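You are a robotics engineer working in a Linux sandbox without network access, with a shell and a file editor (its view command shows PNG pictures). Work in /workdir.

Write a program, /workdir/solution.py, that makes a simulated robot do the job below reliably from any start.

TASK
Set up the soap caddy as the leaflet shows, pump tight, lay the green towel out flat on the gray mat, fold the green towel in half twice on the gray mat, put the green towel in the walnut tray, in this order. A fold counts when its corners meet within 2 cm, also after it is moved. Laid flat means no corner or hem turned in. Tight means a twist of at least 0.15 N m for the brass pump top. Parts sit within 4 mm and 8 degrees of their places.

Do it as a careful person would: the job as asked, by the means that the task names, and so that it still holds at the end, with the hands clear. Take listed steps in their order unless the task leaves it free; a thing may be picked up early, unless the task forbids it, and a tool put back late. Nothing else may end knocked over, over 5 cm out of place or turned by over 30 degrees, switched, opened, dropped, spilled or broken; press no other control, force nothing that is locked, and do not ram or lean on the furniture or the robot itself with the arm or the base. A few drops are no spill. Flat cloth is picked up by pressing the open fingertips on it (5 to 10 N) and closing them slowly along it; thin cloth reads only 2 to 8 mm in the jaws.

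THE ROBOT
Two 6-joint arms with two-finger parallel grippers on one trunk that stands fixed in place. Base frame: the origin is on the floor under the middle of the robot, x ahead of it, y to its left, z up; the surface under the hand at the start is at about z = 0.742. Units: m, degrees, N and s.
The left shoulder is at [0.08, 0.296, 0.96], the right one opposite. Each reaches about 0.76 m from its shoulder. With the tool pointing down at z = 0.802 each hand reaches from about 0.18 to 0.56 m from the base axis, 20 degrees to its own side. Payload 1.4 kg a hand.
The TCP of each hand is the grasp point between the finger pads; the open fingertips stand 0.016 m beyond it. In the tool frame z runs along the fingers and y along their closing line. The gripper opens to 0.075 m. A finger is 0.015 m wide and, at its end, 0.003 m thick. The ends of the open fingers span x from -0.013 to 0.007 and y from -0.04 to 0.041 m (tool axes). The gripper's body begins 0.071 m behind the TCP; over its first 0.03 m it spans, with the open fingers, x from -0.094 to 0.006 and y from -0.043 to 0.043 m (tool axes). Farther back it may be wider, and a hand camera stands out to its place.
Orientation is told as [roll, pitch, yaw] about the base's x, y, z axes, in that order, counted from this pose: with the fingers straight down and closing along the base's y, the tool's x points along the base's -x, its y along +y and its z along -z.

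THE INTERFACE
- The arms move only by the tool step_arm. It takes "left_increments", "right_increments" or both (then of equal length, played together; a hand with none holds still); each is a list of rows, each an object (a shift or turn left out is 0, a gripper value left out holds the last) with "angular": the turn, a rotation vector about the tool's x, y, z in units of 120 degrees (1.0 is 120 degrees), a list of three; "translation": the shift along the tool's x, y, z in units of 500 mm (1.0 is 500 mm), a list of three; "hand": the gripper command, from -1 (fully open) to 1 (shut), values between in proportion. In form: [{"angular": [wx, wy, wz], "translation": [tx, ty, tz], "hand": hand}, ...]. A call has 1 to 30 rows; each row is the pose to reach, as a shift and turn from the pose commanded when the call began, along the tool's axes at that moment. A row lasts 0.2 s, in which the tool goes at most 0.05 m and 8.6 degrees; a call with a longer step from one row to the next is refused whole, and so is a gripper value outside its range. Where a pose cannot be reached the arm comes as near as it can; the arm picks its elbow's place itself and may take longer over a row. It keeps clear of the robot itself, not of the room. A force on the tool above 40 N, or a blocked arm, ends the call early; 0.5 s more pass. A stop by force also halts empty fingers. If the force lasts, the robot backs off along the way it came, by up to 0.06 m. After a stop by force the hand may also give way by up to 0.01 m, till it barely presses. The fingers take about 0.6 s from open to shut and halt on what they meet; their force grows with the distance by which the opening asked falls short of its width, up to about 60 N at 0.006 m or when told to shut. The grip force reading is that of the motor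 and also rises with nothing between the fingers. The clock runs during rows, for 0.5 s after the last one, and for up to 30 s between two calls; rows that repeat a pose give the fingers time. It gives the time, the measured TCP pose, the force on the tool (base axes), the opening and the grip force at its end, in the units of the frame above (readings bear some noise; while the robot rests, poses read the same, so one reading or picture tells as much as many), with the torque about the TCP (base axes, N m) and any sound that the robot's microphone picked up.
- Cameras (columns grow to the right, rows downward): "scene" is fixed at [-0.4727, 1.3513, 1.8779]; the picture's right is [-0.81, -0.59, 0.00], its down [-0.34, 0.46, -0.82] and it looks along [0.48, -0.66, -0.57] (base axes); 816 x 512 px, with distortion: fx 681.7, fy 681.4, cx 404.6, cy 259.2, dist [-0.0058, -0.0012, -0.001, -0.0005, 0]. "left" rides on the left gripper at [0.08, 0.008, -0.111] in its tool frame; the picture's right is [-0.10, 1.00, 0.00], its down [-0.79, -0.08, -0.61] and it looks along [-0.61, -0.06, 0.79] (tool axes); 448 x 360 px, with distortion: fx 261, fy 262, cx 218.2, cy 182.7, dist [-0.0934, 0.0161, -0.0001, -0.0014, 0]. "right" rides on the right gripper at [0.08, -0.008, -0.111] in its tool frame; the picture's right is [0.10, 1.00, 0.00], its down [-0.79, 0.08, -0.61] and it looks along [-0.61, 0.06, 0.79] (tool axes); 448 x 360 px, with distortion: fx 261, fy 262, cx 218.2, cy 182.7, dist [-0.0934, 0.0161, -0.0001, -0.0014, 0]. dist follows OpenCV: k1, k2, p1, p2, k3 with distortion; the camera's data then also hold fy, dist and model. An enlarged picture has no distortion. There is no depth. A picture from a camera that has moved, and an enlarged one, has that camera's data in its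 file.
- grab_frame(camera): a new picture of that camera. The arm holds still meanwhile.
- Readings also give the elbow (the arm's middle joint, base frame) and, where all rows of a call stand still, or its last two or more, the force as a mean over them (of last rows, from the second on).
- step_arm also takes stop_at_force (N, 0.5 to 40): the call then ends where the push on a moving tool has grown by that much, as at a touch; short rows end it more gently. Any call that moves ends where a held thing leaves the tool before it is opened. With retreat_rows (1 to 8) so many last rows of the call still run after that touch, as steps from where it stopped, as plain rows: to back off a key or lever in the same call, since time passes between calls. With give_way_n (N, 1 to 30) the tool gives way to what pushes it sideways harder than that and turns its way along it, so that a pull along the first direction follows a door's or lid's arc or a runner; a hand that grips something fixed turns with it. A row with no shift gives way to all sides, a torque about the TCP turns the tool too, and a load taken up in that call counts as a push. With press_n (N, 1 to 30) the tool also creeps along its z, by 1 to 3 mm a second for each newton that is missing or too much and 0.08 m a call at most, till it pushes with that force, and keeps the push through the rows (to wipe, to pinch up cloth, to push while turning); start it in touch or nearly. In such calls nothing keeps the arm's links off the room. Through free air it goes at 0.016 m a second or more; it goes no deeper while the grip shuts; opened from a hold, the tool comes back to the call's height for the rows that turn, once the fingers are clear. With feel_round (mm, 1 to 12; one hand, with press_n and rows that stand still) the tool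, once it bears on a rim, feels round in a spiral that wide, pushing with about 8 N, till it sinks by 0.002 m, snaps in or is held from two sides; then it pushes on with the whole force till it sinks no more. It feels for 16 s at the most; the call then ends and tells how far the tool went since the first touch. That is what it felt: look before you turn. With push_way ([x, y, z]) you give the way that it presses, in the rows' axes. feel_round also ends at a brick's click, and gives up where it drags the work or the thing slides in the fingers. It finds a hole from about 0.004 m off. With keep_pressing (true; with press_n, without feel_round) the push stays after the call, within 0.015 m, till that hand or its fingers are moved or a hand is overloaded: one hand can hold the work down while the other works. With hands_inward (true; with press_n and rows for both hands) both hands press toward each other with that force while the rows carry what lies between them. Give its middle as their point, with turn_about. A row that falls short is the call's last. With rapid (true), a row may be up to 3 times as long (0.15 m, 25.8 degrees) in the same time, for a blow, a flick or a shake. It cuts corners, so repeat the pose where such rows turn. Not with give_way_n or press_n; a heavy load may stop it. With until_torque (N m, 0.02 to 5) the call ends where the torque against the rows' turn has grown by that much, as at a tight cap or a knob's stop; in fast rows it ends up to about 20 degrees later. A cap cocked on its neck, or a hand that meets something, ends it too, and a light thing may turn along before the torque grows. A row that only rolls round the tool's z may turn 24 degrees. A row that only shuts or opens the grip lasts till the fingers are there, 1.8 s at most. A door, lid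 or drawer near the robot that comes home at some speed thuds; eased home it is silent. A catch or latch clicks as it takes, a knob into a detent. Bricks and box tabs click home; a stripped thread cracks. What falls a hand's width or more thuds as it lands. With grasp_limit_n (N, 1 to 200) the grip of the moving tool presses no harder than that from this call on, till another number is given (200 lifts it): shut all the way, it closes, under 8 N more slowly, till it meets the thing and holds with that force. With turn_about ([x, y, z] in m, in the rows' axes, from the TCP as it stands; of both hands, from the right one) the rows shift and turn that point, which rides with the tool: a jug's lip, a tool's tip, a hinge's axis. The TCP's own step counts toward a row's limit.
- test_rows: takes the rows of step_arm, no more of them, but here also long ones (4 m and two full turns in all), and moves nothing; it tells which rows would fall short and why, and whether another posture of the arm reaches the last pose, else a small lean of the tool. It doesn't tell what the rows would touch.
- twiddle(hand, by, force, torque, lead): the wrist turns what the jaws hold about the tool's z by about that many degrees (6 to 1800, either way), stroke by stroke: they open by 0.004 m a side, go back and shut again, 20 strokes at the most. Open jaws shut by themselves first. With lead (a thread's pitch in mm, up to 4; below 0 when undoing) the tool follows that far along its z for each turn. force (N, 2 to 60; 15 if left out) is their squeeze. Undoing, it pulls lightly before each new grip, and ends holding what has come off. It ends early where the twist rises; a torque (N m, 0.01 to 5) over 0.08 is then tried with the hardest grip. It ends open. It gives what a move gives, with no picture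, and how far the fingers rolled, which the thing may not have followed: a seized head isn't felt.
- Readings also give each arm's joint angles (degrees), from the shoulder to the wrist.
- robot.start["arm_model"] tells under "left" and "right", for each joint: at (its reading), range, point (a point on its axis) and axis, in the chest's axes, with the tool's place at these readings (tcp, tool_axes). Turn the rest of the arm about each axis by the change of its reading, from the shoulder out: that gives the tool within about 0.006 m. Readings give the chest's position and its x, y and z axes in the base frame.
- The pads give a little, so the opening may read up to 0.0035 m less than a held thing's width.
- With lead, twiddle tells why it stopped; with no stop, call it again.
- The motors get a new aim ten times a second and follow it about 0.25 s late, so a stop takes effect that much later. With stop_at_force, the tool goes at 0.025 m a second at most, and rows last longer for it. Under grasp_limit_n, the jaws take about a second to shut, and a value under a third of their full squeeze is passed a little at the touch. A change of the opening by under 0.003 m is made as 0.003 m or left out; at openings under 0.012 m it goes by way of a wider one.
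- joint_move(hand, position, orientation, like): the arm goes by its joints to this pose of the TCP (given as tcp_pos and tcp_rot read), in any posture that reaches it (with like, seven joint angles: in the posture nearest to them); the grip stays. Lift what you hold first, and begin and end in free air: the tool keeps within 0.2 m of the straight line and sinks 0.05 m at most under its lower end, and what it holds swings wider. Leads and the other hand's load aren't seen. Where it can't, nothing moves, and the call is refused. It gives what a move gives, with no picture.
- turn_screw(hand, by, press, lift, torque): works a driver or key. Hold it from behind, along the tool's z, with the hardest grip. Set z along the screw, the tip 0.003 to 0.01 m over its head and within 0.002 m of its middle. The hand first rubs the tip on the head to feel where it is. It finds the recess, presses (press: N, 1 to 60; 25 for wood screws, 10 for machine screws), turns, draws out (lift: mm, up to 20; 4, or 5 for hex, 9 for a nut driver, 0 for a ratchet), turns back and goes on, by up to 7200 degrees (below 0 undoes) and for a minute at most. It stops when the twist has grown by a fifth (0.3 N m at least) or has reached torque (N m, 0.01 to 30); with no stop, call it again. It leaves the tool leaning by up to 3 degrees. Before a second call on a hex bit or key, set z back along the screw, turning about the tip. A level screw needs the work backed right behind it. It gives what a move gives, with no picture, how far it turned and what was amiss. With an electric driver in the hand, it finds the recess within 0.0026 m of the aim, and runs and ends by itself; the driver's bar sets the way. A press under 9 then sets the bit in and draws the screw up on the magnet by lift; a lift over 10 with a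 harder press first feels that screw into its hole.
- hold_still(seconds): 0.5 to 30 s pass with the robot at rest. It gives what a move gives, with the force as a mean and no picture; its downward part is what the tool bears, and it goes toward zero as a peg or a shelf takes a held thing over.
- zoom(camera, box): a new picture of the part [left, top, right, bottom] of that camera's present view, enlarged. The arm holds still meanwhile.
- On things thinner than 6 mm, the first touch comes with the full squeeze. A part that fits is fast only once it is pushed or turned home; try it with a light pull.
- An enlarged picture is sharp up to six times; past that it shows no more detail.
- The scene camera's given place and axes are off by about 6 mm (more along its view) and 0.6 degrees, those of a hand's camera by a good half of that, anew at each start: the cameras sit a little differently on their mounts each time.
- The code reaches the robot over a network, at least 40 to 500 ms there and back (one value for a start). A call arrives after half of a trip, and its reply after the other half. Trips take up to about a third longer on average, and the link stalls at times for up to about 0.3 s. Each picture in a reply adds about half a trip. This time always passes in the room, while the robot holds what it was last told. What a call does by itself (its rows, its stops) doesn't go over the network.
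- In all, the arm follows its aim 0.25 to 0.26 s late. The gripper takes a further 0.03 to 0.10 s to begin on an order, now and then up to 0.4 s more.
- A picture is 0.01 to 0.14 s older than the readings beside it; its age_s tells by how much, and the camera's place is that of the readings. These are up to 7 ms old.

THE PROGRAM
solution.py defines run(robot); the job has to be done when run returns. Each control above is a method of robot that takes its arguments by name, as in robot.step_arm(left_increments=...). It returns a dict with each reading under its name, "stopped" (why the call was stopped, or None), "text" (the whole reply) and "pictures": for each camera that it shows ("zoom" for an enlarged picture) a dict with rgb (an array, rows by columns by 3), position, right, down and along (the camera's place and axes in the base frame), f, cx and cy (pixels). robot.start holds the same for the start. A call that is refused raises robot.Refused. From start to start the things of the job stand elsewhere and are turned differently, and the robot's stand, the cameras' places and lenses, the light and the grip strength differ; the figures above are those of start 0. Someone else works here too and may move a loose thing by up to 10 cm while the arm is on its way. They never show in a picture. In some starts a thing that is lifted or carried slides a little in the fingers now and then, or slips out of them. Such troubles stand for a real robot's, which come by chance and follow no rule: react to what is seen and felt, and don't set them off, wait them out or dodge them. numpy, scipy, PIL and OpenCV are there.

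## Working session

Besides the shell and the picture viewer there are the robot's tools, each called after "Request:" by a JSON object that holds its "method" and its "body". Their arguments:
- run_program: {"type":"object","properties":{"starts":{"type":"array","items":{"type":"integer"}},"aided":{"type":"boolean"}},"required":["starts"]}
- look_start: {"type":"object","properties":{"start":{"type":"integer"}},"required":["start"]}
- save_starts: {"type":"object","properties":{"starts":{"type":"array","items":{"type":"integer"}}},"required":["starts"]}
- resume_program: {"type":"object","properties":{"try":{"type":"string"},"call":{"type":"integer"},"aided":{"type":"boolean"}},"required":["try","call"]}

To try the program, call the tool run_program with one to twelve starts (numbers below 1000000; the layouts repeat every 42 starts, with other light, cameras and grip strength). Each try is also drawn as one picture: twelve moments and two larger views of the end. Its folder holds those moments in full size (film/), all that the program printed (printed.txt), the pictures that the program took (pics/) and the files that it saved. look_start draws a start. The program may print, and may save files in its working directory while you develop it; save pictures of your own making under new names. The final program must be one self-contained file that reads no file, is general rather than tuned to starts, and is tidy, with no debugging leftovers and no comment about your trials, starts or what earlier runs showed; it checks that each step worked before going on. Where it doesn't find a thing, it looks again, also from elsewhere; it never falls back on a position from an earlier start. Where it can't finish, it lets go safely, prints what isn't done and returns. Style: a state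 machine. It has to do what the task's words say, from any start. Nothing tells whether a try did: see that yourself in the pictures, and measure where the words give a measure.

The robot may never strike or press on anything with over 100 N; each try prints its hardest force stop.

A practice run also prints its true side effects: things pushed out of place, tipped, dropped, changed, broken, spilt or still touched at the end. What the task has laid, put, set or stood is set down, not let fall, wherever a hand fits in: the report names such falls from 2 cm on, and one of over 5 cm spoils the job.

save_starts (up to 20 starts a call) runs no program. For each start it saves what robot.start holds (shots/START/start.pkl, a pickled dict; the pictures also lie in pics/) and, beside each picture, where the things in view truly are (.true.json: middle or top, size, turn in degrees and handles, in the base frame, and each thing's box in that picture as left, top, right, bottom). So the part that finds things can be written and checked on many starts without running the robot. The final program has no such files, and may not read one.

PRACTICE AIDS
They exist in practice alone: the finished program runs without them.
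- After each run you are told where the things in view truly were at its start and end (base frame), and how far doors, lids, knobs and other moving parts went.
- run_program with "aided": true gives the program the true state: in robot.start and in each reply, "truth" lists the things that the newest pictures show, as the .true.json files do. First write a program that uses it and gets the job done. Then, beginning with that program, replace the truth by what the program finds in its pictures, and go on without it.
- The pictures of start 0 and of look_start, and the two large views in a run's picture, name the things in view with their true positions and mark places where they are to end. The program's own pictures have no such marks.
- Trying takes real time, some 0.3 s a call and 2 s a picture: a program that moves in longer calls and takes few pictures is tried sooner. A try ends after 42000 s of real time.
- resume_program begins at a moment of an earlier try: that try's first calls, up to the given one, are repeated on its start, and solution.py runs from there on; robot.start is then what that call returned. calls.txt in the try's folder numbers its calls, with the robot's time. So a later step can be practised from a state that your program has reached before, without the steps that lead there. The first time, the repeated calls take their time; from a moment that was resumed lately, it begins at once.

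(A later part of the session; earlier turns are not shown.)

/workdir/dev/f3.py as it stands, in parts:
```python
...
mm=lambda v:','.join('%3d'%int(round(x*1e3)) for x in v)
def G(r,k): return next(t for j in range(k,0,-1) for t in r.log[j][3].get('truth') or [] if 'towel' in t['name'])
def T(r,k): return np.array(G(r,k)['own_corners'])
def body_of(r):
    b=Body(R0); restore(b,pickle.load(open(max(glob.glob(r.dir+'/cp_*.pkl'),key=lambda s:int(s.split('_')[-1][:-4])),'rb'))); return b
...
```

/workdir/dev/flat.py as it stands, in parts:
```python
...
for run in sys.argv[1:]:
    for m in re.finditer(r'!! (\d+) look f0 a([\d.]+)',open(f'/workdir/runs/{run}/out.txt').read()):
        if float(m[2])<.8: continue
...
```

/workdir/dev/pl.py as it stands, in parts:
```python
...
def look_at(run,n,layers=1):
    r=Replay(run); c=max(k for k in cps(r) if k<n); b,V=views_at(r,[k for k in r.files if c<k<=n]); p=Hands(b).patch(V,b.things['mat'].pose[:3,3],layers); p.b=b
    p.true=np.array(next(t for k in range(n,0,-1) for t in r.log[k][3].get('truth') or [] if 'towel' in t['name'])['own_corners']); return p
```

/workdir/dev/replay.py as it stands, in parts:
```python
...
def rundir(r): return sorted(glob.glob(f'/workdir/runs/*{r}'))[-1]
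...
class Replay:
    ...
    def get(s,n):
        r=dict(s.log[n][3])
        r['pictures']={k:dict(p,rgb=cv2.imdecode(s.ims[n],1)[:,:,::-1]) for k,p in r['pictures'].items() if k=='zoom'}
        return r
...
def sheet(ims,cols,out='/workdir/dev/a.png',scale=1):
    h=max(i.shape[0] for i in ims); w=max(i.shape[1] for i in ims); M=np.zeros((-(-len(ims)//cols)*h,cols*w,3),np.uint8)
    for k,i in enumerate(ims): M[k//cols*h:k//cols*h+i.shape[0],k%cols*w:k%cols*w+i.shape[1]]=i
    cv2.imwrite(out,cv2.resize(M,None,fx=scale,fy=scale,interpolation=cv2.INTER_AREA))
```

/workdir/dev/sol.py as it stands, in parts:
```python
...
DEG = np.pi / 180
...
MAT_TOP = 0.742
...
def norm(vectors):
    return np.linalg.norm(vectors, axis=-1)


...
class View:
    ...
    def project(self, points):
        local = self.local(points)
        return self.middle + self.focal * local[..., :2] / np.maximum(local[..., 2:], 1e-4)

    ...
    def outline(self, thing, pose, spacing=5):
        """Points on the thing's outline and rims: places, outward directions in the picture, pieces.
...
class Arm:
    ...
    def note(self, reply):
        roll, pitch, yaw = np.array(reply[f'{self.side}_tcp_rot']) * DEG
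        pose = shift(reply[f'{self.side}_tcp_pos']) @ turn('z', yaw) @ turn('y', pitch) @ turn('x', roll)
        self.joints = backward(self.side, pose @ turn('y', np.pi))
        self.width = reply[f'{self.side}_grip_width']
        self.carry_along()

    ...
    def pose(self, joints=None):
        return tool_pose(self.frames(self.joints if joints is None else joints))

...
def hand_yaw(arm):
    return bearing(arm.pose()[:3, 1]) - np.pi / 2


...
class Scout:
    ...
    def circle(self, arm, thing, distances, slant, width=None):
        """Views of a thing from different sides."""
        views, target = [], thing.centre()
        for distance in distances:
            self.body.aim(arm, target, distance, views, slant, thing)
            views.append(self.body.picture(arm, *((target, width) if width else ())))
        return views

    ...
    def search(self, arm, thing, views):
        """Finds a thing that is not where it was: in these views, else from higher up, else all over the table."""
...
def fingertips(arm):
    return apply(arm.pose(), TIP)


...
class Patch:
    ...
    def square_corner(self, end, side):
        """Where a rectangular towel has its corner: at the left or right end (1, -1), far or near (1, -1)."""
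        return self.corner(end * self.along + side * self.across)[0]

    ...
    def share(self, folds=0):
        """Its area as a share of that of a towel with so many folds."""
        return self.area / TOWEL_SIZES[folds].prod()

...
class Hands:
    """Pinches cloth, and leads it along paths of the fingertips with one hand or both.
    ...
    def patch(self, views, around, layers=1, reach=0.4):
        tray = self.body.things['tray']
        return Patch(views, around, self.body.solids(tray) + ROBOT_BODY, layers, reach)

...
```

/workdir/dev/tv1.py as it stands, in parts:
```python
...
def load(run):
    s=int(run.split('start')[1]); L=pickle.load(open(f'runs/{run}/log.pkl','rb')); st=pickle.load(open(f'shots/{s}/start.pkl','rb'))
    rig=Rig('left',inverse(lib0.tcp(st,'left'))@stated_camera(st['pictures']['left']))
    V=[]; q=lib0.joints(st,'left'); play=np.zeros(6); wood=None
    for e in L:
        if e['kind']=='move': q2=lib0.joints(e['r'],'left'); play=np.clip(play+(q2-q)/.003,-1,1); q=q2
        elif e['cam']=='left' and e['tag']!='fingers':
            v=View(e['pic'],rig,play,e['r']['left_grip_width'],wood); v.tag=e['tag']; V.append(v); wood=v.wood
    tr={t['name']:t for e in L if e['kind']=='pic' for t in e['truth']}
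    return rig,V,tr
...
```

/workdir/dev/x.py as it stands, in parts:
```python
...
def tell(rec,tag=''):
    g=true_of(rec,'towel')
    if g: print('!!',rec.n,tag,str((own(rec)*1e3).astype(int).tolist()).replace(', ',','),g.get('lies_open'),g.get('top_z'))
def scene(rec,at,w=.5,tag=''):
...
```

```bash
cd /workdir/dev; cat rec.py; cat f3.py; cat seq.sh; cat pk.py; cat pp.py; export OMP_NUM_THREADS=1; python f3.py 057
```

```text
# ======================================================= development only
import pickle, time, traceback, sys, os
np.set_printoptions(precision=1, suppress=True, linewidth=200)
class Rec:
    """Logs every call; pictures are in pics/ by call number."""
    def __init__(s, robot, first=0):
        s.robot, s.start, s.n, s.truth, s.clock = robot, robot.start, first, {}, 0
        s.f = open('log.pkl', 'wb') if type(robot).__name__ != 'Replay' else None
        s.keep('start', {}, robot.start)
    def keep(s, name, kw, r):
        for t in r.get('truth') or []: s.truth[t['name']] = t
        s.clock = r.get('clock', s.clock)
        if s.f:
            q = dict(r); q['pictures'] = {k: {a: b for a, b in p.items() if a != 'rgb'} for k, p in (r.get('pictures') or {}).items()}
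            pickle.dump((s.n, name, kw, q), s.f); s.f.flush()
            if name == 'zoom':
                with open('ims.pkl', 'ab') as f:
                    pickle.dump((s.n, cv2.imencode('.jpg', np.asarray(r['pictures']['zoom']['rgb'], np.uint8)[:, :, ::-1], [cv2.IMWRITE_JPEG_QUALITY, 96, cv2.IMWRITE_JPEG_SAMPLING_FACTOR, cv2.IMWRITE_JPEG_SAMPLING_FACTOR_444])[1]), f)
    def __getattr__(s, name):
        if name.startswith('__'): raise AttributeError(name)
        if name == 'Refused': return s.robot.Refused
        def call(**kw):
            s.n += 1
            r = getattr(s.robot, name)(**kw)
            s.keep(name, kw, r)
            if name != 'zoom':
                x = [l for l in r['text'].split('\n') if not l.startswith(('left_', 'right_', 'chest', 'clock')) and ' joints allow' not in l]
                if x: print(f'   [{s.n}]', ' | '.join(x)[:230])
            return r
        return call
def true_of(rec, name):
    return next((t for n, t in rec.truth.items() if n.endswith({'pump': 'top'}.get(name, name))), None)
def show_things(body, names=None):
    for t in body.things.values():
        g = true_of(body.robot, t.name)
        if names and t.name not in names: continue
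        if t.pose is None: print(t.name, None, end='; ')
        elif g: print(t.name, (t.centre() - g.get('centre', g.get('top'))) * 1e3, round(wrap(bearing(t.pose[:3, 0]) / DEG - g['yaw'], 90), 1), end='; ')
    print()
_picture = Body.picture
def _logged_picture(s, arm, *a, **k):
    v = _picture(s, arm, *a, **k); v.n = s.robot.n
    if not s.robot.f: s.robot.robot.views[v.n] = v
    return v
Body.picture = _logged_picture
def plain(o):
    if type(o).__name__ in ('Solid',): return ('Solid', o.pose, o.half * 2, o.is_round)
    return o
def checkpoint(body, label, **extra):
    d = dict(things={n: t.pose for n, t in body.things.items()}, wood=body.wood, unseen={k: plain(v) for k, v in body.unseen.items()}, extra=extra, n=body.robot.n,
             arms={a.side: dict(play=a.play, wind=a.wind, slack=a.slack, opening=a.opening, joints=a.joints, width=a.width, grasp=a.grasp, held=a.held and a.held.name, values=a.rig.values, mount=a.rig.stated_mount) for a in (body.left, body.right)})
    if body.robot.f: pickle.dump(d, open(f'cp_{body.robot.n}.pkl', 'wb'))
    print(f'== {label} call {body.robot.n} t={body.robot.clock:.0f} cpu={time.process_time():.0f}')
def restore(body, d):
    for n, p in d['things'].items(): body.things[n].pose = p
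    body.wood = d['wood']; body.unseen = {k: Solid(*v[1:]) for k, v in d['unseen'].items()}
    for a in (body.left, body.right):
        e = d['arms'][a.side]
        for k in ('play', 'wind', 'slack', 'opening', 'joints', 'width', 'grasp'): setattr(a, k, e[k])
        a.held = e['held'] and body.things[e['held']]; a.rig.values = e['values']; a.rig.stated_mount = e['mount']
    return d['extra']
class Tee:
    def __init__(s): s.f, s.out, s.buf = open('out.txt', 'w'), sys.stdout, ''
    def write(s, t):
        s.f.write(t); s.f.flush(); s.buf += t
        *lines, s.buf = s.buf.split('\n')
        for l in lines:
            for key in ('EXC', 'Not done', 'All done'):
                if key in l: s.out.write(l[l.index(key):][:(400 if key in ('EXC', '!!') else 90)] + '\n'); break
    def flush(s): pass
def run(robot):
    rec = Rec(robot); sys.stdout = tee = Tee()
    try: main(rec)
    except Exception as e:
        tb = traceback.extract_tb(e.__traceback__)
        print('EXC', repr(e)[:300], [(f.name, f.lineno) for f in tb[2:]])
    print(); sys.stdout = tee.out
def resumed(rec, path, n=None):
    d = pickle.load(open('/workdir/runs/' + path, 'rb')); rec.n = n or d['n']
    now = rec.start
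    rec.start = pickle.load(open('/workdir/shots/0/start.pkl', 'rb'))
    b = Body(rec); b.extra = restore(b, d)
    if n:
        for a in (b.left, b.right): a.note(now)
    return b
_fitrun = Fit.run
def _logged_fit(s, *a):
    _fitrun(s, *a)
    if len(s.views) <= 2 and s.things and os.getcwd().startswith('/workdir/runs'):
        with open('fits.pkl', 'ab') as f:
            for v in s.views:
                P = [v.outline(t, t.pose)[0] for t in s.things]
                pickle.dump((getattr(v, 'n', 0), [v.project(p[v.shows(p, others(s.scenery, t))]) for p, t in zip(P, s.things)], v.tool, v.camera, v.opening, {t.name: t.pose for t in s.scenery}), f)
Fit.run = _logged_fit
from replay import *
import re
class R0: start=pickle.load(open('/workdir/shots/0/start.pkl','rb'))
mm=lambda v:','.join('%3d'%int(round(x*1e3)) for x in v)
def G(r,k): return next(t for j in range(k,0,-1) for t in r.log[j][3].get('truth') or [] if 'towel' in t['name'])
def T(r,k): return np.array(G(r,k)['own_corners'])
def body_of(r):
    b=Body(R0); restore(b,pickle.load(open(max(glob.glob(r.dir+'/cp_*.pkl'),key=lambda s:int(s.split('_')[-1][:-4])),'rb'))); return b
if __name__=='__main__':
  for d in [d for a in sys.argv[1:] for d in sorted(glob.glob('/workdir/runs/%s*'%a))]:
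    run=d.split('/')[-1]; r=Replay(run); txt=re.sub(r'   \[\d+\].*\n','',open(r.dir+'/out.txt').read()); b=body_of(r)
    for m in re.finditer(r'call (\d+) .*\npoise (\w+) .*?\] (\S+) \[(.*)\]\n drift.*\n.*pinched \w+ (\S+) .*\n-- (\d+) pinched (\S+).*\n.*-- (\d+) near.*\n.*-- (\d+) over(?:.*\n){1,7}?.*(?:!!|call) (\d+)',txt):
        s,n,ne,o,e=int(m[1]),int(m[6]),int(m[8]),int(m[9]),int(m[10]); arm=getattr(b,m[2]); c=T(r,s); mov=np.argsort(-arm.way*c[:,1])[:2]; fix=[i for i in range(4) if i not in mov]
        al=unit((c[mov].mean(0)-c[fix].mean(0))*[1,1,0]); ax=np.array([np.cross(al,UP)*arm.way,-al,UP]); L=lambda p:mm(ax@p); L2=lambda p:mm(ax[:2]@p)
        def tip(k): arm.note(r.log[k][3]); return fingertips(arm),round((hand_yaw(arm)-bearing(ax[0]))/DEG),round(np.arcsin(-arm.pose()[2,0])/DEG)
        t0,t1,t2=tip(n),tip(o),tip(o+2)
        print(run[1:].replace('_start','/').ljust(5),m[2][0],'w%.0f'%(float(m[5])*1e3),'ax%2.0f'%(bearing(ax[0])/DEG),'pin',L2(t0[0]-c[mov].mean(0)),m[7],t0[1:],'mv',L2(T(r,o)[fix].mean(0)-c[fix].mean(0)),'over',L(t1[0]-T(r,o)[fix].mean(0)),t1[1:],'op',L2(t2[0]-t1[0]),'held',L(T(r,o)[mov].mean(0)-t1[0]),'end',L2(T(r,e)[mov].mean(0)-T(r,e)[fix].mean(0)))
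for r in ../runs/$1*; do echo $(basename $r) $(grep -o "== \(shake\|open\|put\|fold\)\|look f[0-9] a[0-9.]*\|mis [0-9]*\|edge -\?1\|Setback[^:]*: .*" $r/out.txt | sed 's/== //; s/look f0 a//; s/look //; s/Setback in//; s/seat //; s/edge 1/F/; s/edge -1/B/; s/mis /m/' | tr '\n' ' ' | sed 's/open F/O/g; s/shake/S/g' | cut -c1-${2:-700}); done
from replay import *
def peeks(pat):
    out=[]
    for d in sorted(glob.glob(f'/workdir/runs/{pat}*')):
        if not os.path.exists(d+'/peek.pkl'): continue
        f=open(d+'/peek.pkl','rb'); ims=read_ims(d.split('/')[-1])
        while True:
            try: n,cam,foc,mid,corner,on,ac,own=pickle.load(f)
            except EOFError: break
            out.append(SimpleNamespace(run=d.split('/')[-1],n=n,cam=cam,f=foc,mid=mid,corner=corner,on=on,ac=ac,own=own,bgr=cv2.imdecode(ims[n],1)))
    return out
def proj(p,P): l=apply(inverse(p.cam),P); return p.mid+p.f*l[...,:2]/l[...,2:]
if __name__=='__main__':
    P=peeks(sys.argv[1]); a,b=map(int,sys.argv[2].split('-')); ims=[]
    for p in P[a:b]:
        im=np.clip(p.bgr*1.5,0,255).astype(np.uint8); r=unit(p.cam[:3,3]-p.corner)
        for u,c in zip(proj(p,p.own[np.argsort(p.own[:,2])]),((0,0,255),(0,255,255),(255,255,0),(255,0,255))): cv2.circle(im,tuple(u.round().astype(int).tolist()),3,c,-1)
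        cv2.putText(im,'%s %d az%.0f sl%.0f'%(p.run[9:],p.n,np.arctan2(r@p.ac,r@p.on)/DEG,np.arccos(r[2])/DEG),(3,18),0,.6,(0,0,255),2); ims.append(im)
    print(len(P)); sheet(ims,6,scale=.62)
# pp.py cols scale run[:from[-to]] ... : the patch of every look, labelled
import sys,re,cv2,numpy as np,glob
ims=[]
for a in sys.argv[3:]:
    run,*k=a.split(':'); lo,hi=(list(map(int,k[0].split('-')))+[9999])[:2] if k else (0,9999); d='/workdir/runs/'+run; way=''
    for l in open(d+'/out.txt'):
        if m:=re.search(r'== (shake|open|lay|fold|put)',l): way=m[1][:2]
        if (m:=re.search(r'-- \d+ edge (\S+)',l)) and way=='la': way='F' if m[1]=='1' else 'B'
        if (m:=re.search(r'!! (\d+) (look f\d|tray) a([\d.]+).*? mis (\d+) over (\S+) (c\d+)?',l)) and lo<=int(m[1])<=hi:
            f=max(g for g in glob.glob(d+'/patch_*.png') if int(g[-8:-4])<=int(m[1])); im=cv2.imread(f)
            cv2.putText(im,'%s %s %s/%s %s'%(run.split('start')[1],way,m[3],m[4],m[6] or ''),(40,12),0,.45,(0,0,200),1); ims.append(im)
c=int(sys.argv[1]); ims+=[ims[0]*0]*(-len(ims)%c); s=float(sys.argv[2])
cv2.imwrite('a.png',cv2.resize(np.vstack([np.hstack(ims[i:i+c]) for i in range(0,len(ims),c)]),None,fx=s,fy=s,interpolation=cv2.INTER_AREA))
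57/2  l w9 ax 0 pin -68, 20 62.9 (1, -1) mv  -2,-61 over -57,-20, 24 (0, 10) op   0,  0 held  57,-22, 17 end  13, 22
57/21 r w8 ax-6 pin -55, 15 61.5 (0, 0) mv  10,-94 over -56,-32, 28 (0, 20) op  -2, -2 held  38,-16, 26 end  -1,  1
57/45 l w8 ax-5 pin -57, 13 62.6 (0, 0) mv   0,-14 over -60,-24, 20 (0, 11) op  -2, -1 held  40,-35, 14 end   2, 12
57/45 l w8 ax-0 pin -56, 15 62.1 (-2, 0) mv   1,-16 over -65,-29, 25 (-2, 10) op  -1,  0 held  47,-15, 22 end  -2, 13
57/45 l w9 ax-1 pin -61, 17 58.1 (-1, 0) mv  -3,-17 over -57,-27, 23 (-1, 21) op   0,  0 held  48,-28, 29 end  13, 10
57/48 r w7 ax 2 pin -51,  9 61.6 (1, 0) mv   1,-34 over -66,-35, 29 (1, 20) op   0,  0 held  43, -8, 25 end  -8, 10
57/50 r w9 ax-1 pin -58, 10 56.7 (-1, 0) mv   5,-100 over -55,-32, 27 (0, 20) op   2,  2 held  44,-21, 23 end  11,  5
57/50 r w10 ax-4 pin -60, 13 65.3 (1, 0) mv  -5,-93 over -65,-36, 25 (1, 10) op   0,  1 held  53,-23, 18 end  -3,  6
57/51 l w11 ax 1 pin -63, 15 69.5 (0, -1) mv  -9,-47 over -62,-36, 22 (0, 10) op   1,  1 held  54,-20, 19 end  -1, 11
57/52 l w9 ax 0 pin -59, 15 58.9 (0, 0) mv   0,-19 over -57,-27, 26 (0, 21) op   0,  0 held  50,-20, 30 end  13, 14
57/54 r w8 ax 2 pin -51, 11 61.5 (1, 0) mv  10,-91 over -65,-33, 26 (1, 20) op  -2, -1 held  32,-11, 33 end  -9,  9
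57/61 l w7 ax-2 pin -63, 15 57.3 (0, -1) mv   0,-21 over -60,-25, 22 (0, 0) op   0,  0 held  59,-23,  9 end   5, 12
57/61 l w9 ax-2 pin -61, 16 60.3 (-1, 0) mv  -2,-18 over -63,-28, 25 (-1, 0) op   1,  2 held  58,-21,  5 end   3, 14
57/64 r w9 ax 3 pin -50, 13 62.6 (1, -1) mv   2,-57 over -58,-28, 25 (1, 20) op   1,  0 held  34,-27, 28 end   6, 12
57/79 r w8 ax 0 pin -67,  6 61.8 (0, 0) mv   3,-57 over -63,-32, 27 (0, 10) op   2,  2 held  47,-22, 17 end   1, 17
```

```bash
cd /workdir/dev; export OMP_NUM_THREADS=1; python pp.py 6 1 057_start11; sh seq.sh 057
```

```text
057_start11 0.27 m122 S 0.54 m89 O 0.92 m17 B 0.86 m31 F 0.92 m19 B 0.83 m24 "lay the towel flat": the jaws missed the towel 0.90 m23 B 0.86 m24 F 0.93 m16 B 0.86 m24 F 0.94 m16 S 0.49 m91 O 0.84 m38 F 0.87 m33 B 0.83 m37 F 0.89 m22 B 0.88 m24 F 0.93 m16 B
057_start2 0.29 m112 S 0.42 m85 O 0.85 m42 F 0.94 m32 B 0.85 m26 F 0.97 m11 fold f1 a1.04 m8 fold f2 a1.12 m10 put m10
057_start21 0.27 m125 S 0.56 m92 O 0.94 m24 F "lay the towel flat": the towel slipped or caught on something 0.97 m13 fold f1 a1.03 m5 fold f2 a1.03 m9 put m11
057_start45 0.31 m116 S 0.52 m106 O 0.96 m14 fold f1 a1.02 m9 fold f2 a1.02 m12 S "S the towel out": the jaws missed the towel 0.28 m116 S 0.54 m80 O 0.97 m10 fold f1 a1.02 m8 fold f2 a1.01 m14 S 0.55 m93 O 0.94 m18 F 0.96 m14 F 0.97 m13 fold f1 a1.03 m12 S 0.55 m84 O 0.96 m10 fold f1 a1.02 m4 fold
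057_start48 0.26 m123 S 0.56 m82 O 0.97 m17 F 0.99 m8 fold f1 a1.03 m8 fold f2 a1.00 m8 put m10
057_start50 "the soap": the soap slipped out of the jaws 0.26 m131 S 0.52 m87 O 0.98 m11 fold f1 a1.04 m11 fold f2 a1.07 m8 put m16 f2 a1.00 m9 put m12 f2 a0.99 m10 put m18 f2 a0.89 m16 S 0.56 m83 O 0.96 m12 F 0.96 m13 fold f1 a1.06 m8 fold f2 a1.03 m9 put m9
057_start51 0.28 m116 S 0.57 m66 O 0.97 m12 fold f1 a1.04 m6 fold f2 a1.05 m9 put m10
057_start52 0.31 m112 S 0.56 m83 O 0.96 m19 F 0.98 m10 fold f1 a1.03 m6 fold f2 a1.08 m12 put m9
057_start54 "the candle": the candle slipped out of the jaws 0.27 m125 S 0.56 m88 O 0.98 m9 fold f1 a1.03 m6 fold f2 a1.00 m8 put m7
057_start61 0.28 m126 S 0.64 m100 O 0.97 m12 fold f1 a1.04 m7 fold f2 a1.03 m13 S "S the towel out": the jaws missed the towel 0.29 m114 S "S the towel out": the jaws missed the towel 0.29 m115 S 0.34 m87 S 0.54 m75 O 0.98 m17 F 0.99 m15 fold f1 a1.07 m7 fold f2 a1.03 m10 put m7
057_start64 0.33 m114 S "S the towel out": the towel slipped or caught on something 0.33 m121 S "S the towel out": the towel hangs in a lump 0.19 m144 S 0.51 m86 O 0.88 m39 F 0.89 m42 B 0.92 m27 F 0.98 m11 fold f1 a1.05 m8 fold f2 a1.09 m8 put m8
057_start79 "the dish": the dish slipped out of the jaws 0.26 m123 S 0.50 m87 O 0.97 m13 fold f1 a1.01 m6 fold f2 a1.05 m10 put m10
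```

View /workdir/dev/a.png

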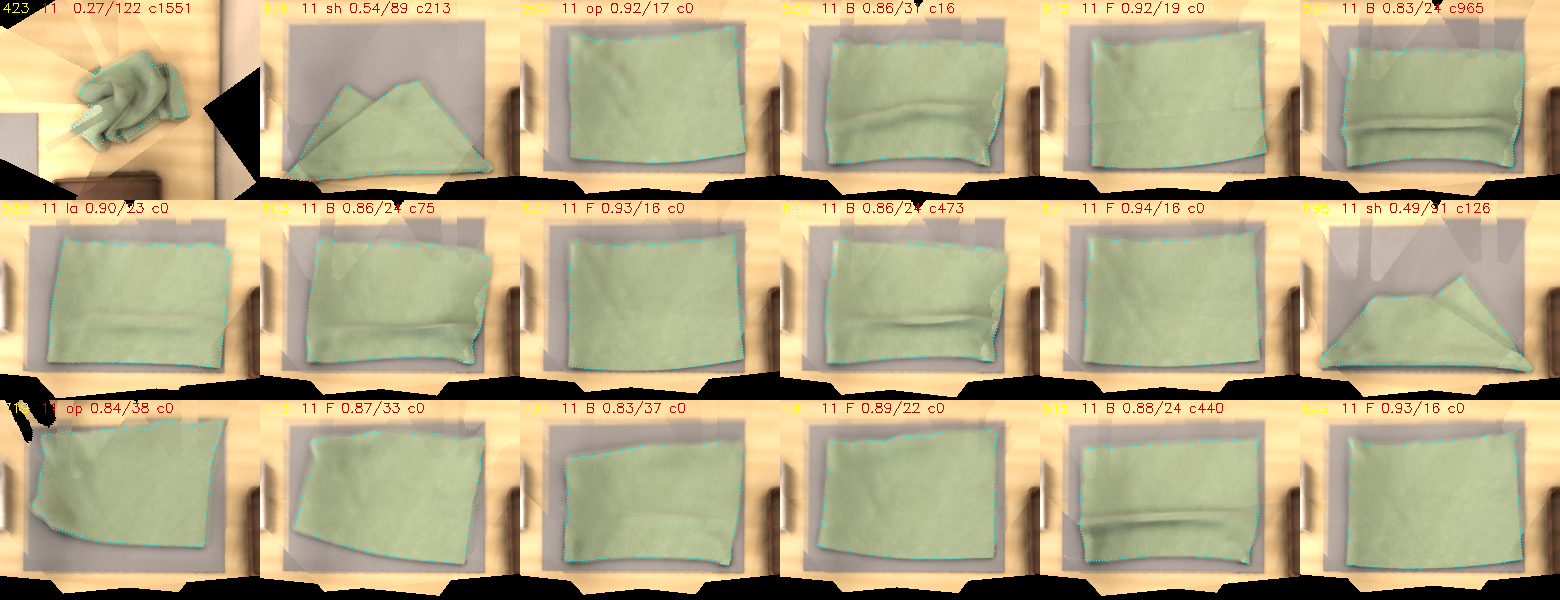

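```bash
cd /workdir/dev; export OMP_NUM_THREADS=1; cat > f4.py <<'E'
from f3 import *
for d in [d for a in sys.argv[1:] for d in sorted(glob.glob('/workdir/runs/%s*'%a))]:
    run=d.split('/')[-1]; r=Replay(run); txt=re.sub(r'   \[\d+\].*\n','',open(r.dir+'/out.txt').read()); b=body_of(r)
    for blk in txt.split('== ')[1:]:
        m=re.search(r'-- (\d+) edge 1',blk); h=re.search(r'-- (\d+) hang (\S+)',blk)
        if not(m and h): continue
        n=int(h[1])+1
        while n in r.log and r.log[n][3].get('left_grip_width',0)<.02: n+=1
        if n+4 not in r.log: continue
        e=n+2
        while e in r.log and r.log[e][1]!='zoom': e+=1
        if e not in r.log: continue
        def tips(k):
            for a in (b.left,b.right): a.note(r.log[k][3])
            return np.array([fingertips(a) for a in (b.left,b.right)]),[(round(hand_yaw(a)/DEG),round(np.arcsin(-a.pose()[2,0])/DEG)) for a in (b.left,b.right)]
        t,ang=tips(n-1); t0,a0=tips(int(m[1]))
        c=T(r,e); far=sorted(np.argsort(-c[:,0])[:2],key=lambda i:-c[i,1]); near=sorted(np.argsort(c[:,0])[:2],key=lambda i:-c[i,1])
        print(run[9:].ljust(2),blk[0],'sp',mm([norm(t0[0]-t0[1])]),re.findall(r'span (\d+)',blk)[-1:],h[2][2:],mm([norm(t[0]-t[1])]),'z',mm(t[:,2]-MAT_TOP),str(ang).replace(' ',''),'far/near/l/r',mm([norm(c[far[0]]-c[far[1]]),norm(c[near[0]]-c[near[1]]),*norm(c[far]-c[near])]),G(r,e)['lies_open'],'c-t',mm((c[far]-t)[:,:2].ravel()))
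E
python f4.py 057
```

```text
11 o sp 292 ['287'] 273 282 z   7, 13 [(34,10),(-20,41)] far/near/l/r 335,356,248,250 0.96 c-t  19, 28, 29,-25
11 l sp 292 ['287'] 272 282 z   6, 13 [(33,10),(-20,41)] far/near/l/r 338,357,253,244 0.95 c-t  12, 21, 24,-34
11 l sp 304 ['299'] 282 297 z   5,  9 [(34,10),(-20,30)] far/near/l/r 338,357,253,249 0.97 c-t   7, 17, 19,-24
11 l sp 305 ['308'] 296 309 z   8,  7 [(34,10),(-20,31)] far/near/l/r 337,358,254,254 0.98 c-t  17, 16, 21,-12
11 o sp 300 ['318'] 302 309 z  12,  9 [(35,10),(-34,40)] far/near/l/r 327,337,106,247 0.86 c-t -27,-12, 39,-22
11 l sp 324 ['319'] 304 306 z   4,  7 [(34,10),(-35,40)] far/near/l/r 324,358,143,247 0.9 c-t -42,-21,  0,-36
11 l sp 308 ['308'] 295 304 z  10,  8 [(33,10),(-21,31)] far/near/l/r 340,358,188,252 0.93 c-t -17, 10, 23,-23
11 l sp 310 ['305'] 290 303 z   7,  6 [(35,10),(-21,31)] far/near/l/r 335,358,253,252 0.97 c-t  11, 17, 18,-16
2  o sp 260 ['302'] 289 291 z   6, 12 [(34,10),(-34,11)] far/near/l/r 277,353,253,163 0.84 c-t  19, 16, 10, 30
2  l sp 303 ['316'] 303 307 z   7,  6 [(33,10),(-34,10)] far/near/l/r 275,356,252,212 0.92 c-t   6, 20,  7, 52
2  l sp 298 ['303'] 292 297 z   6,  8 [(33,10),(-33,11)] far/near/l/r 336,356,249,250 0.96 c-t  20, 19, 15,-20
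21 o sp 293 ['300'] 286 286 z   7, 12 [(35,41),(-34,40)] far/near/l/r 334,356,252,239 0.94 c-t  17, 23, 19,-24
21 l sp 301 ['312'] 300 301 z   9,  9 [(33,30),(-35,40)] far/near/l/r 342,359,243,255 0.97 c-t  10, 26,-14,-14
45 o sp 288 ['320'] 311 314 z   9,  8 [(33,11),(-34,10)] far/near/l/r 336,359,251,249 0.96 c-t  41,  7,  6,-13
45 o sp 303 ['322'] 314 313 z   6,  6 [(35,10),(-34,10)] far/near/l/r 336,357,250,252 0.97 c-t  17, 20, 16, -3
45 o sp 283 ['314'] 302 309 z   7,  6 [(34,10),(-34,10)] far/near/l/r 337,359,252,248 0.96 c-t  16, 20, 51, -6
45 l sp 303 ['306'] 296 299 z   5,  7 [(33,10),(-34,10)] far/near/l/r 333,357,252,248 0.96 c-t  12, 18, 25,-15
45 l sp 303 ['312'] 302 304 z   2,  7 [(33,11),(-33,11)] far/near/l/r 334,357,252,251 0.97 c-t   6, 16, 20,-14
45 o sp 303 ['315'] 306 309 z   5,  6 [(34,10),(-34,11)] far/near/l/r 337,358,251,252 0.97 c-t  19, 17, 15,-11
48 o sp 294 ['304'] 293 298 z  11,  5 [(33,31),(-35,10)] far/near/l/r 336,356,246,251 0.96 c-t   9, 25, 16,-13
48 l sp 312 ['317'] 303 311 z   6,  7 [(34,20),(-34,10)] far/near/l/r 347,357,254,248 0.98 c-t   3, 10,  4,-26
50 o sp 297 ['304'] 291 297 z   7,  8 [(35,10),(-34,10)] far/near/l/r 337,357,248,248 0.97 c-t  21, 16, 20,-24
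50 o sp 293 ['321'] 310 315 z  11,  8 [(34,10),(-35,11)] far/near/l/r 335,355,245,250 0.96 c-t  42,  8, 24,-12
50 l sp 298 ['301'] 289 295 z   7,  6 [(34,10),(-34,10)] far/near/l/r 331,355,245,247 0.94 c-t  23, 16,  6,-21
51 o sp 293 ['305'] 294 301 z   6,  7 [(34,10),(-35,10)] far/near/l/r 336,357,251,249 0.96 c-t  16, 13, 14,-22
52 o sp 292 ['321'] 310 314 z   5, 13 [(35,10),(-34,10)] far/near/l/r 337,356,251,247 0.96 c-t  19, 16, 38, -7
52 l sp 307 ['316'] 308 312 z   6,  7 [(34,10),(-35,11)] far/near/l/r 341,358,253,255 0.99 c-t  16, 18, 18,-12
54 o sp 294 ['315'] 304 309 z   7,  7 [(34,10),(-35,10)] far/near/l/r 340,356,250,250 0.98 c-t  17, 16, 21,-15
61 o sp 285 ['305'] 290 296 z   9, 11 [(35,10),(-33,31)] far/near/l/r 340,356,248,250 0.96 c-t  21, 22, 17,-23
61 o sp 301 ['310'] 300 298 z   5,  9 [(34,10),(-34,30)] far/near/l/r 333,352,242,253 0.97 c-t  19, 18, 14,-17
61 l sp 293 ['308'] 297 299 z   5,  9 [(34,10),(-34,30)] far/near/l/r 333,353,245,255 0.97 c-t  15, 21, 15,-14
64 o sp 317 ['331'] 321 323 z   6,  9 [(34,20),(-35,10)] far/near/l/r 310,335,247, 87 0.86 c-t -16, 11,-54, 26
64 l sp 319 ['329'] 324 331 z   7,  8 [(34,20),(-34,10)] far/near/l/r 332,348,257, 99 0.86 c-t   7, 10,-55, 14
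64 l sp 308 ['307'] 296 302 z  13,  6 [(34,30),(-34,10)] far/near/l/r 342,356,252,248 0.97 c-t   2, 21, 13,-19
79 o sp 291 ['300'] 290 288 z   7,  8 [(34,19),(-33,10)] far/near/l/r 334,357,252,248 0.97 c-t  21, 23, 20,-24
```

```bash
cd /workdir/dev; grep -h "look f0" ../runs/057_start11/out.txt | cut -c1-100; cat pl.py; cat replay.py | head -60; sed -n 1,140p src/30_vision.py
```

```text
!! 423 look f0 a0.27 [233. 149.] mis 122 over 312 c1551 0.34
!! 476 look f0 a0.54 [410. 186.] mis 89 over 22 c213 0.59
!! 500 look f0 a0.92 [348. 263.] mis 17 over -4 c0 0.96
!! 520 look f0 a0.86 [356. 247.] mis 31 over -5 c16 0.91
!! 545 look f0 a0.92 [348. 262.] mis 19 over -2 c0 0.95
!! 567 look f0 a0.83 [363. 236.] mis 24 over -7 c965 0.88
!! 583 look f0 a0.90 [355. 248.] mis 23 over 3 c0 0.94
!! 603 look f0 a0.86 [362. 243.] mis 24 over 5 c75 0.91
!! 627 look f0 a0.93 [351. 264.] mis 16 over -2 c0 0.97
!! 647 look f0 a0.86 [354. 249.] mis 24 over -3 c473 0.91
!! 671 look f0 a0.94 [353. 264.] mis 16 over -9 c0 0.98
!! 698 look f0 a0.49 [424. 184.] mis 91 over 10 c126 0.53
!! 719 look f0 a0.84 [372. 251.] mis 38 over -11 c0 0.86
!! 743 look f0 a0.87 [360. 257.] mis 33 over -7 c0 0.90
!! 767 look f0 a0.83 [354. 246.] mis 37 over -9 c0 0.85
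!! 791 look f0 a0.89 [356. 256.] mis 22 over -21 c0 0.93
!! 815 look f0 a0.88 [358. 248.] mis 24 over -16 c440 0.90
!! 839 look f0 a0.93 [352. 263.] mis 16 over -5 c0 0.97
from replay import *
def cps(r): return sorted(int(f.split('_')[-1][:-4]) for f in glob.glob(r.dir+'/cp_*.pkl'))
class R0: start=pickle.load(open('/workdir/shots/0/start.pkl','rb'))
def views_at(r,ns):
    c=max(k for k in cps(r) if k<=max(ns)); b=Body(R0); restore(b,pickle.load(open(r.dir+'/cp_%d.pkl'%c,'rb'))); V=[]
    for n in ns:
        q=r.log[max(k for k in r.log if k<=n and r.log[k][1]!='zoom')][3]
        for a in (b.left,b.right): a.note(q); a.slack=a.slack*0
        a=getattr(b,r.log[n][2]['camera']); v=View(r.get(n)['pictures']['zoom'],a,b.wood.get(a.side)); v.blank(b.other(a).obstacle()); v.n=n; V.append(v)
    return b,V
def look_at(run,n,layers=1):
    r=Replay(run); c=max(k for k in cps(r) if k<n); b,V=views_at(r,[k for k in r.files if c<k<=n]); p=Hands(b).patch(V,b.things['mat'].pose[:3,3],layers); p.b=b
    p.true=np.array(next(t for k in range(n,0,-1) for t in r.log[k][3].get('truth') or [] if 'towel' in t['name'])['own_corners']); return p
import sys,pickle,glob,os
sys.path.insert(0,'/workdir/dev')
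for _f in ('/workdir/dev/sol.py','/workdir/dev/rec.py'): exec(compile(open(_f).read(),_f,'exec'))
def rundir(r): return sorted(glob.glob(f'/workdir/runs/*{r}'))[-1]
def read_log(run):
    out=[]; f=open(rundir(run)+'/log.pkl','rb')
    while True:
        try: out.append(pickle.load(f))
        except EOFError: return out
def read_ims(run):
    out={}; f=open(rundir(run)+'/ims.pkl','rb')
    while True:
        try: n,b=pickle.load(f); out[n]=b
        except Exception: return out
class End(BaseException): pass
class Replay:
    offline=True
    class Refused(Exception): pass
    def __init__(s,run,at=None):
        s.dir=rundir(run); L=read_log(run); s.log={e[0]:e for e in L}; s.start=L[0][3]; s.n=L[0][0] if at is None else at; s.views={}
        s.ims=read_ims(run)
    def get(s,n):
        r=dict(s.log[n][3])
        r['pictures']={k:dict(p,rgb=cv2.imdecode(s.ims[n],1)[:,:,::-1]) for k,p in r['pictures'].items() if k=='zoom'}
        return r
    def __getattr__(s,name):
        if name.startswith('__'): raise AttributeError(name)
        def call(**kw):
            s.n+=1
            if s.n not in s.log: raise End()
            if name=='zoom':
                while s.log[s.n][1]!='zoom':
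                    s.n+=1
                    if s.n not in s.log: raise End()
            elif s.log[s.n][1]=='zoom':
                s.n-=1; return s.get(max(k for k in s.log if k<=s.n and s.log[k][1]!='zoom'))
            return s.get(s.n)
        return call
def draw(view,things=(),k=1,text=None):
    im=cv2.resize(np.clip(view.rgb[:,:,::-1]*(.7+.3*view.free[...,None]),0,255).astype(np.uint8),None,fx=k,fy=k,interpolation=cv2.INTER_CUBIC)
    for t in things:
        if t.pose is None: continue
        P,_,_=view.outline(t,t.pose); P=P[view.shows(P,others(things,t))]
        for u in view.project(P): cv2.circle(im,tuple(np.round((u+.5)*k-.5).astype(int).tolist()),1,(0,255,0),-1)
    cv2.putText(im,str(text or getattr(view,'n','')),(3,14),0,.5,(0,255,255),1)
    return im
def sheet(ims,cols,out='/workdir/dev/a.png',scale=1):
    h=max(i.shape[0] for i in ims); w=max(i.shape[1] for i in ims); M=np.zeros((-(-len(ims)//cols)*h,cols*w,3),np.uint8)
    for k,i in enumerate(ims): M[k//cols*h:k//cols*h+i.shape[0],k%cols*w:k%cols*w+i.shape[1]]=i
    cv2.imwrite(out,cv2.resize(M,None,fx=scale,fy=scale,interpolation=cv2.INTER_AREA))
# ---------------------------------------------------------------- pictures

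WHOLE_VIEW = [0, 0, 448, 360]
OPPONENT = np.array([[3.0, -3.0, 0.0], [0.0, 2.0, -2.0], [1 / 3, 1 / 3, 1 / 3]], np.float32)
HUE = np.array([[1.0, -1.0, 0.0], [0.0, 1.0, -1.0], [1 / 3, 1 / 3, 1 / 3]], np.float32)


def blur(image, sigma):
    return cv2.GaussianBlur(image, (0, 0), sigma)


def sample(image, pixels):
    """The image's values at these pixels (... x 2), interpolated; zero outside of it."""
    flat = np.clip(pixels.reshape(-1, 2), -1e4, 1e4).astype(np.float32)
    padded = np.zeros((len(flat) // 1024 + 1, 1024, 2), np.float32)
    padded.reshape(-1, 2)[:len(flat)] = flat
    values = cv2.remap(image, padded, None, cv2.INTER_LINEAR)
    return values.reshape((-1,) + image.shape[2:])[:len(flat)].reshape(pixels.shape[:-1] + image.shape[2:])


def disc(radius):
    return cv2.getStructuringElement(cv2.MORPH_ELLIPSE, (2 * radius + 1, 2 * radius + 1))


class View:
    """One picture of a hand's camera, with the best knowledge of where it was taken from."""
    SLACK = np.array([0.003, 0.002, 0.002, 0.003, 0.003, 0.003])

    def __init__(self, picture, arm, usual_wood=None):
        rig = arm.rig
        self.rig, self.opening = rig, arm.width
        self.rgb = blur(np.asarray(picture['rgb'], np.float32), 0.7)
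        self.focal, self.middle = picture['f'], np.array([picture['cx'], picture['cy']]) - 0.5
        self.joints = backward(rig.side, stated_camera(picture) @ inverse(rig.stated_mount))
        self.play, self.slack = arm.play, arm.slack
        self.update()
        self.free = self.beside_gripper()
        self.hue = np.log(blur(self.rgb, 0.8) + 4) @ HUE.T
        self.wood = self.table_colour(usual_wood)
        self.cache = {}

    def update(self):
        self.basis = self.rig.basis(self.joints, self.play)
        frames = link_frames(self.rig.side, self.joints + self.basis @ self.rig.values[:Rig.OWN] + self.slack)
        self.pivots, self.axes = joint_axes(frames)
        self.tool = tool_pose(frames)
        self.camera = self.tool @ self.rig.mount()
        self.eye = self.camera[:3, 3]

    def coarse(self):
        """The same view in a third of its size."""
        small = copy.copy(self)
        small.rgb, small.hue, small.free = (blur(image, 1.0)[::3, ::3] for image in (self.rgb, self.hue, self.free))
        small.focal, small.middle, small.cache = self.focal / 3, self.middle / 3, {}
        return small

    def local(self, points):
        return (points - self.eye) @ self.camera[:3, :3]

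    def project(self, points):
        local = self.local(points)
        return self.middle + self.focal * local[..., :2] / np.maximum(local[..., 2:], 1e-4)

    def rays(self, pixels):
        flat = (np.asarray(pixels, float) - self.middle) / self.focal
        return unit(flat @ self.camera[:3, :2].T + self.camera[:3, 2])

    def on_level(self, pixels, height):
        rays = self.rays(pixels)
        return self.eye + rays * ((height - self.eye[2]) / np.minimum(rays[..., 2:], -1e-6))

    def beside_gripper(self):
        """1 where the picture shows the room, 0 at its border and where it shows the hand itself."""
        free = np.zeros(self.rgb.shape[:2], np.uint8)
        free[1:-1, 1:-1] = 1
        palm = block((0.1, 0.1 + self.opening / 3, 0.03), 0.001, -0.094) - [0.044, 0, 0]
        fingers = finger_points(self.opening).reshape(2, -1, 3)
        hulls = [palm] + [f[f[:, 0] > -0.05] for f in fingers] + [f[f[:, 2] < -0.027] for f in fingers]
        for points in hulls:
            pixels = np.round(self.project(apply(self.tool, points))).astype(np.int32)
            cv2.fillConvexPoly(free, cv2.convexHull(pixels), 0)
        margin = 0.011 if self.rig.values.any() else 0.04
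        return cv2.erode(free, disc(int(self.focal * margin) + 1)).astype(np.float32)

    def blank(self, balls):
        """Leaves out the part of the picture that these balls cover."""
        for centre, radius, depth in zip(balls.centres, balls.radii, self.local(balls.centres)[:, 2]):
            if depth > 0.5 * norm(centre - self.eye):
                size = self.focal * (radius + 0.008) * norm(centre - self.eye) / depth ** 2
                cv2.circle(self.free, np.round(self.project(centre)).astype(int).tolist(), int(size), 0, -1)

    def table_colour(self, usual):
        """Colour of the table's wood in this picture; the usual one where little of it shows."""
        rows, columns = np.mgrid[0:self.rgb.shape[0]:4, 0:self.rgb.shape[1]:4]
        spots = self.on_level(np.stack([columns, rows], -1), TABLE)
        hue = self.hue[rows, columns]
        wood = (self.free[rows, columns] > 0) & (spots[..., 0] > 0.3) & (spots[..., 0] < 0.85)
        wood &= (np.abs(spots[..., 1]) < 0.7) & (hue[..., 1] > 0.21) & (hue[..., 1] < 0.48)
        wood &= (hue[..., 0] > 0.05) & (hue[..., 0] < 0.26) & (hue[..., 2] > 4.35)
        if wood.sum() > 400:
            return np.median(hue[wood], 0)
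        return np.array([0.16, 0.33, 4.9], np.float32) if usual is None else usual

    def likeness(self, colour):
        """From 0 to 1 for each pixel: whether its colour lies within these bounds."""
        key = np.asarray(colour).tobytes()
        if key not in self.cache:
            hue = self.hue - self.wood
            inside = np.minimum(hue - colour[0], colour[1] - hue) / [0.02, 0.04, 0.15]
            self.cache[key] = np.clip(inside.min(-1) + 0.5, 0, 1).astype(np.float32)
        return self.cache[key]

    def edge_field(self):
        """Strength and direction of the picture's edges, as a vector of the doubled angle."""
        if 'edges' not in self.cache:
            tones = np.log(blur(self.rgb, 1.4) + 15) @ OPPONENT.T
            across, down = cv2.Sobel(tones, cv2.CV_32F, 1, 0), cv2.Sobel(tones, cv2.CV_32F, 0, 1)
            xx, yy, xy = (across ** 2).sum(-1), (down ** 2).sum(-1), (across * down).sum(-1)
            self.cache['edges'] = np.stack([xx - yy, 2 * xy], -1) / (xx + yy + 0.04)[..., None]
        return self.cache['edges']

    def in_sight(self, points, solids):
        seen = np.ones(points.shape[:-1], bool)
        for solid in solids:
            seen &= ~solid.hides(self.eye, points)
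        return seen

    def shows(self, points, solids=()):
        return (sample(self.free, self.project(points)) > 0.99) & self.in_sight(points, solids)

    def share_of(self, thing, solids):
        """How much of the thing's outline this view shows."""
        seen = self.shows(self.outline(thing, thing.pose)[0], solids)
        return seen.sum() / (len(seen) + 1)

    def outline(self, thing, pose, spacing=5):
        """Points on the thing's outline and rims: places, outward directions in the picture, pieces.

        Rim points have the piece number -1.
        """
```

```bash
cd /workdir/dev; export OMP_NUM_THREADS=1; sed -i 's/for k in r.files if/for k in r.ims if/' pl.py; cat > g1.py <<'E'
from pl import *
ims=[]
for run,n in (('057_start11',671),('057_start52',0),('057_start54',0)):
    import re
    if not n: n=int(re.findall(r'!! (\d+) look f0',open(rundir(run)+'/out.txt').read())[-1])
    p=look_at(run,n)
    print(run,p.share(),p.size)
    for v in p.views:
        q=Hands(p.b).patch([v],p.middle); print('  ',v.eye*1e3,round(q.share(),3),[(min((q.square_corner(e,s)-c for e in (1,-1) for s in (1,-1)),key=norm)[:2]*1e3).round().tolist() for c in p.true[np.lexsort((p.true[:,1],p.true[:,0]>p.middle[0]))]])
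        im=np.clip(v.rgb[:,:,::-1]*1.2,0,255).astype(np.uint8).copy()
        for u in v.project(q.outline[::4]): cv2.circle(im,tuple(u.round().astype(int).tolist()),0,(255,255,0),-1)
        for u in v.project(p.true): cv2.circle(im,tuple(u.round().astype(int).tolist()),2,(0,0,255),-1)
        ims.append(im)
sheet(ims,2)
E
python g1.py
```

```text
057_start11 0.9371996685998344 [0.4 0.3]
   [ 243.4  250.8 1101.1] 0.889 [[4.0, 33.0], [2.0, -5.0], [-3.0, 2.0], [-3.0, -26.0]]
   [ 177.8  -47.  1091.5] 0.892 [[-3.0, 5.0], [-4.0, -6.0], [-16.0, 37.0], [-15.0, -11.0]]
   [ 235.1  255.2 1158.8] 0.562 [[84.0, 16.0], [122.0, -8.0], [-3.0, 2.0], [-1.0, -5.0]]
   [ 205.8  -44.5 1118.2] 0.566 [[106.0, 10.0], [70.0, -11.0], [-7.0, 4.0], [-11.0, -12.0]]
057_start52 0.9770781552057444 [0.4 0.3]
   [ 179.6  250.5 1078.8] 0.855 [[1.0, 37.0], [3.0, -3.0], [-5.0, 0.0], [-1.0, -14.0]]
   [ 147.4  -47.  1079.4] 0.85 [[3.0, 4.0], [3.0, 1.0], [-11.0, 40.0], [1.0, -3.0]]
057_start54 0.9779618889809445 [0.4 0.3]
   [ 195.9  150.9 1099.5] 0.892 [[3.0, 12.0], [2.0, -6.0], [5.0, -6.0], [-2.0, -24.0]]
   [ 196.4 -145.2 1100. ] 0.88 [[4.0, 3.0], [3.0, 7.0], [-0.0, 46.0], [3.0, 7.0]]
   [ 225.8  154.5 1130.4] 0.71 [[62.0, 30.0], [81.0, -3.0], [7.0, -4.0], [1.0, 1.0]]
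   [ 224.6 -144.5 1129.2] 0.734 [[74.0, 4.0], [49.0, -13.0], [7.0, 1.0], [2.0, 2.0]]
```

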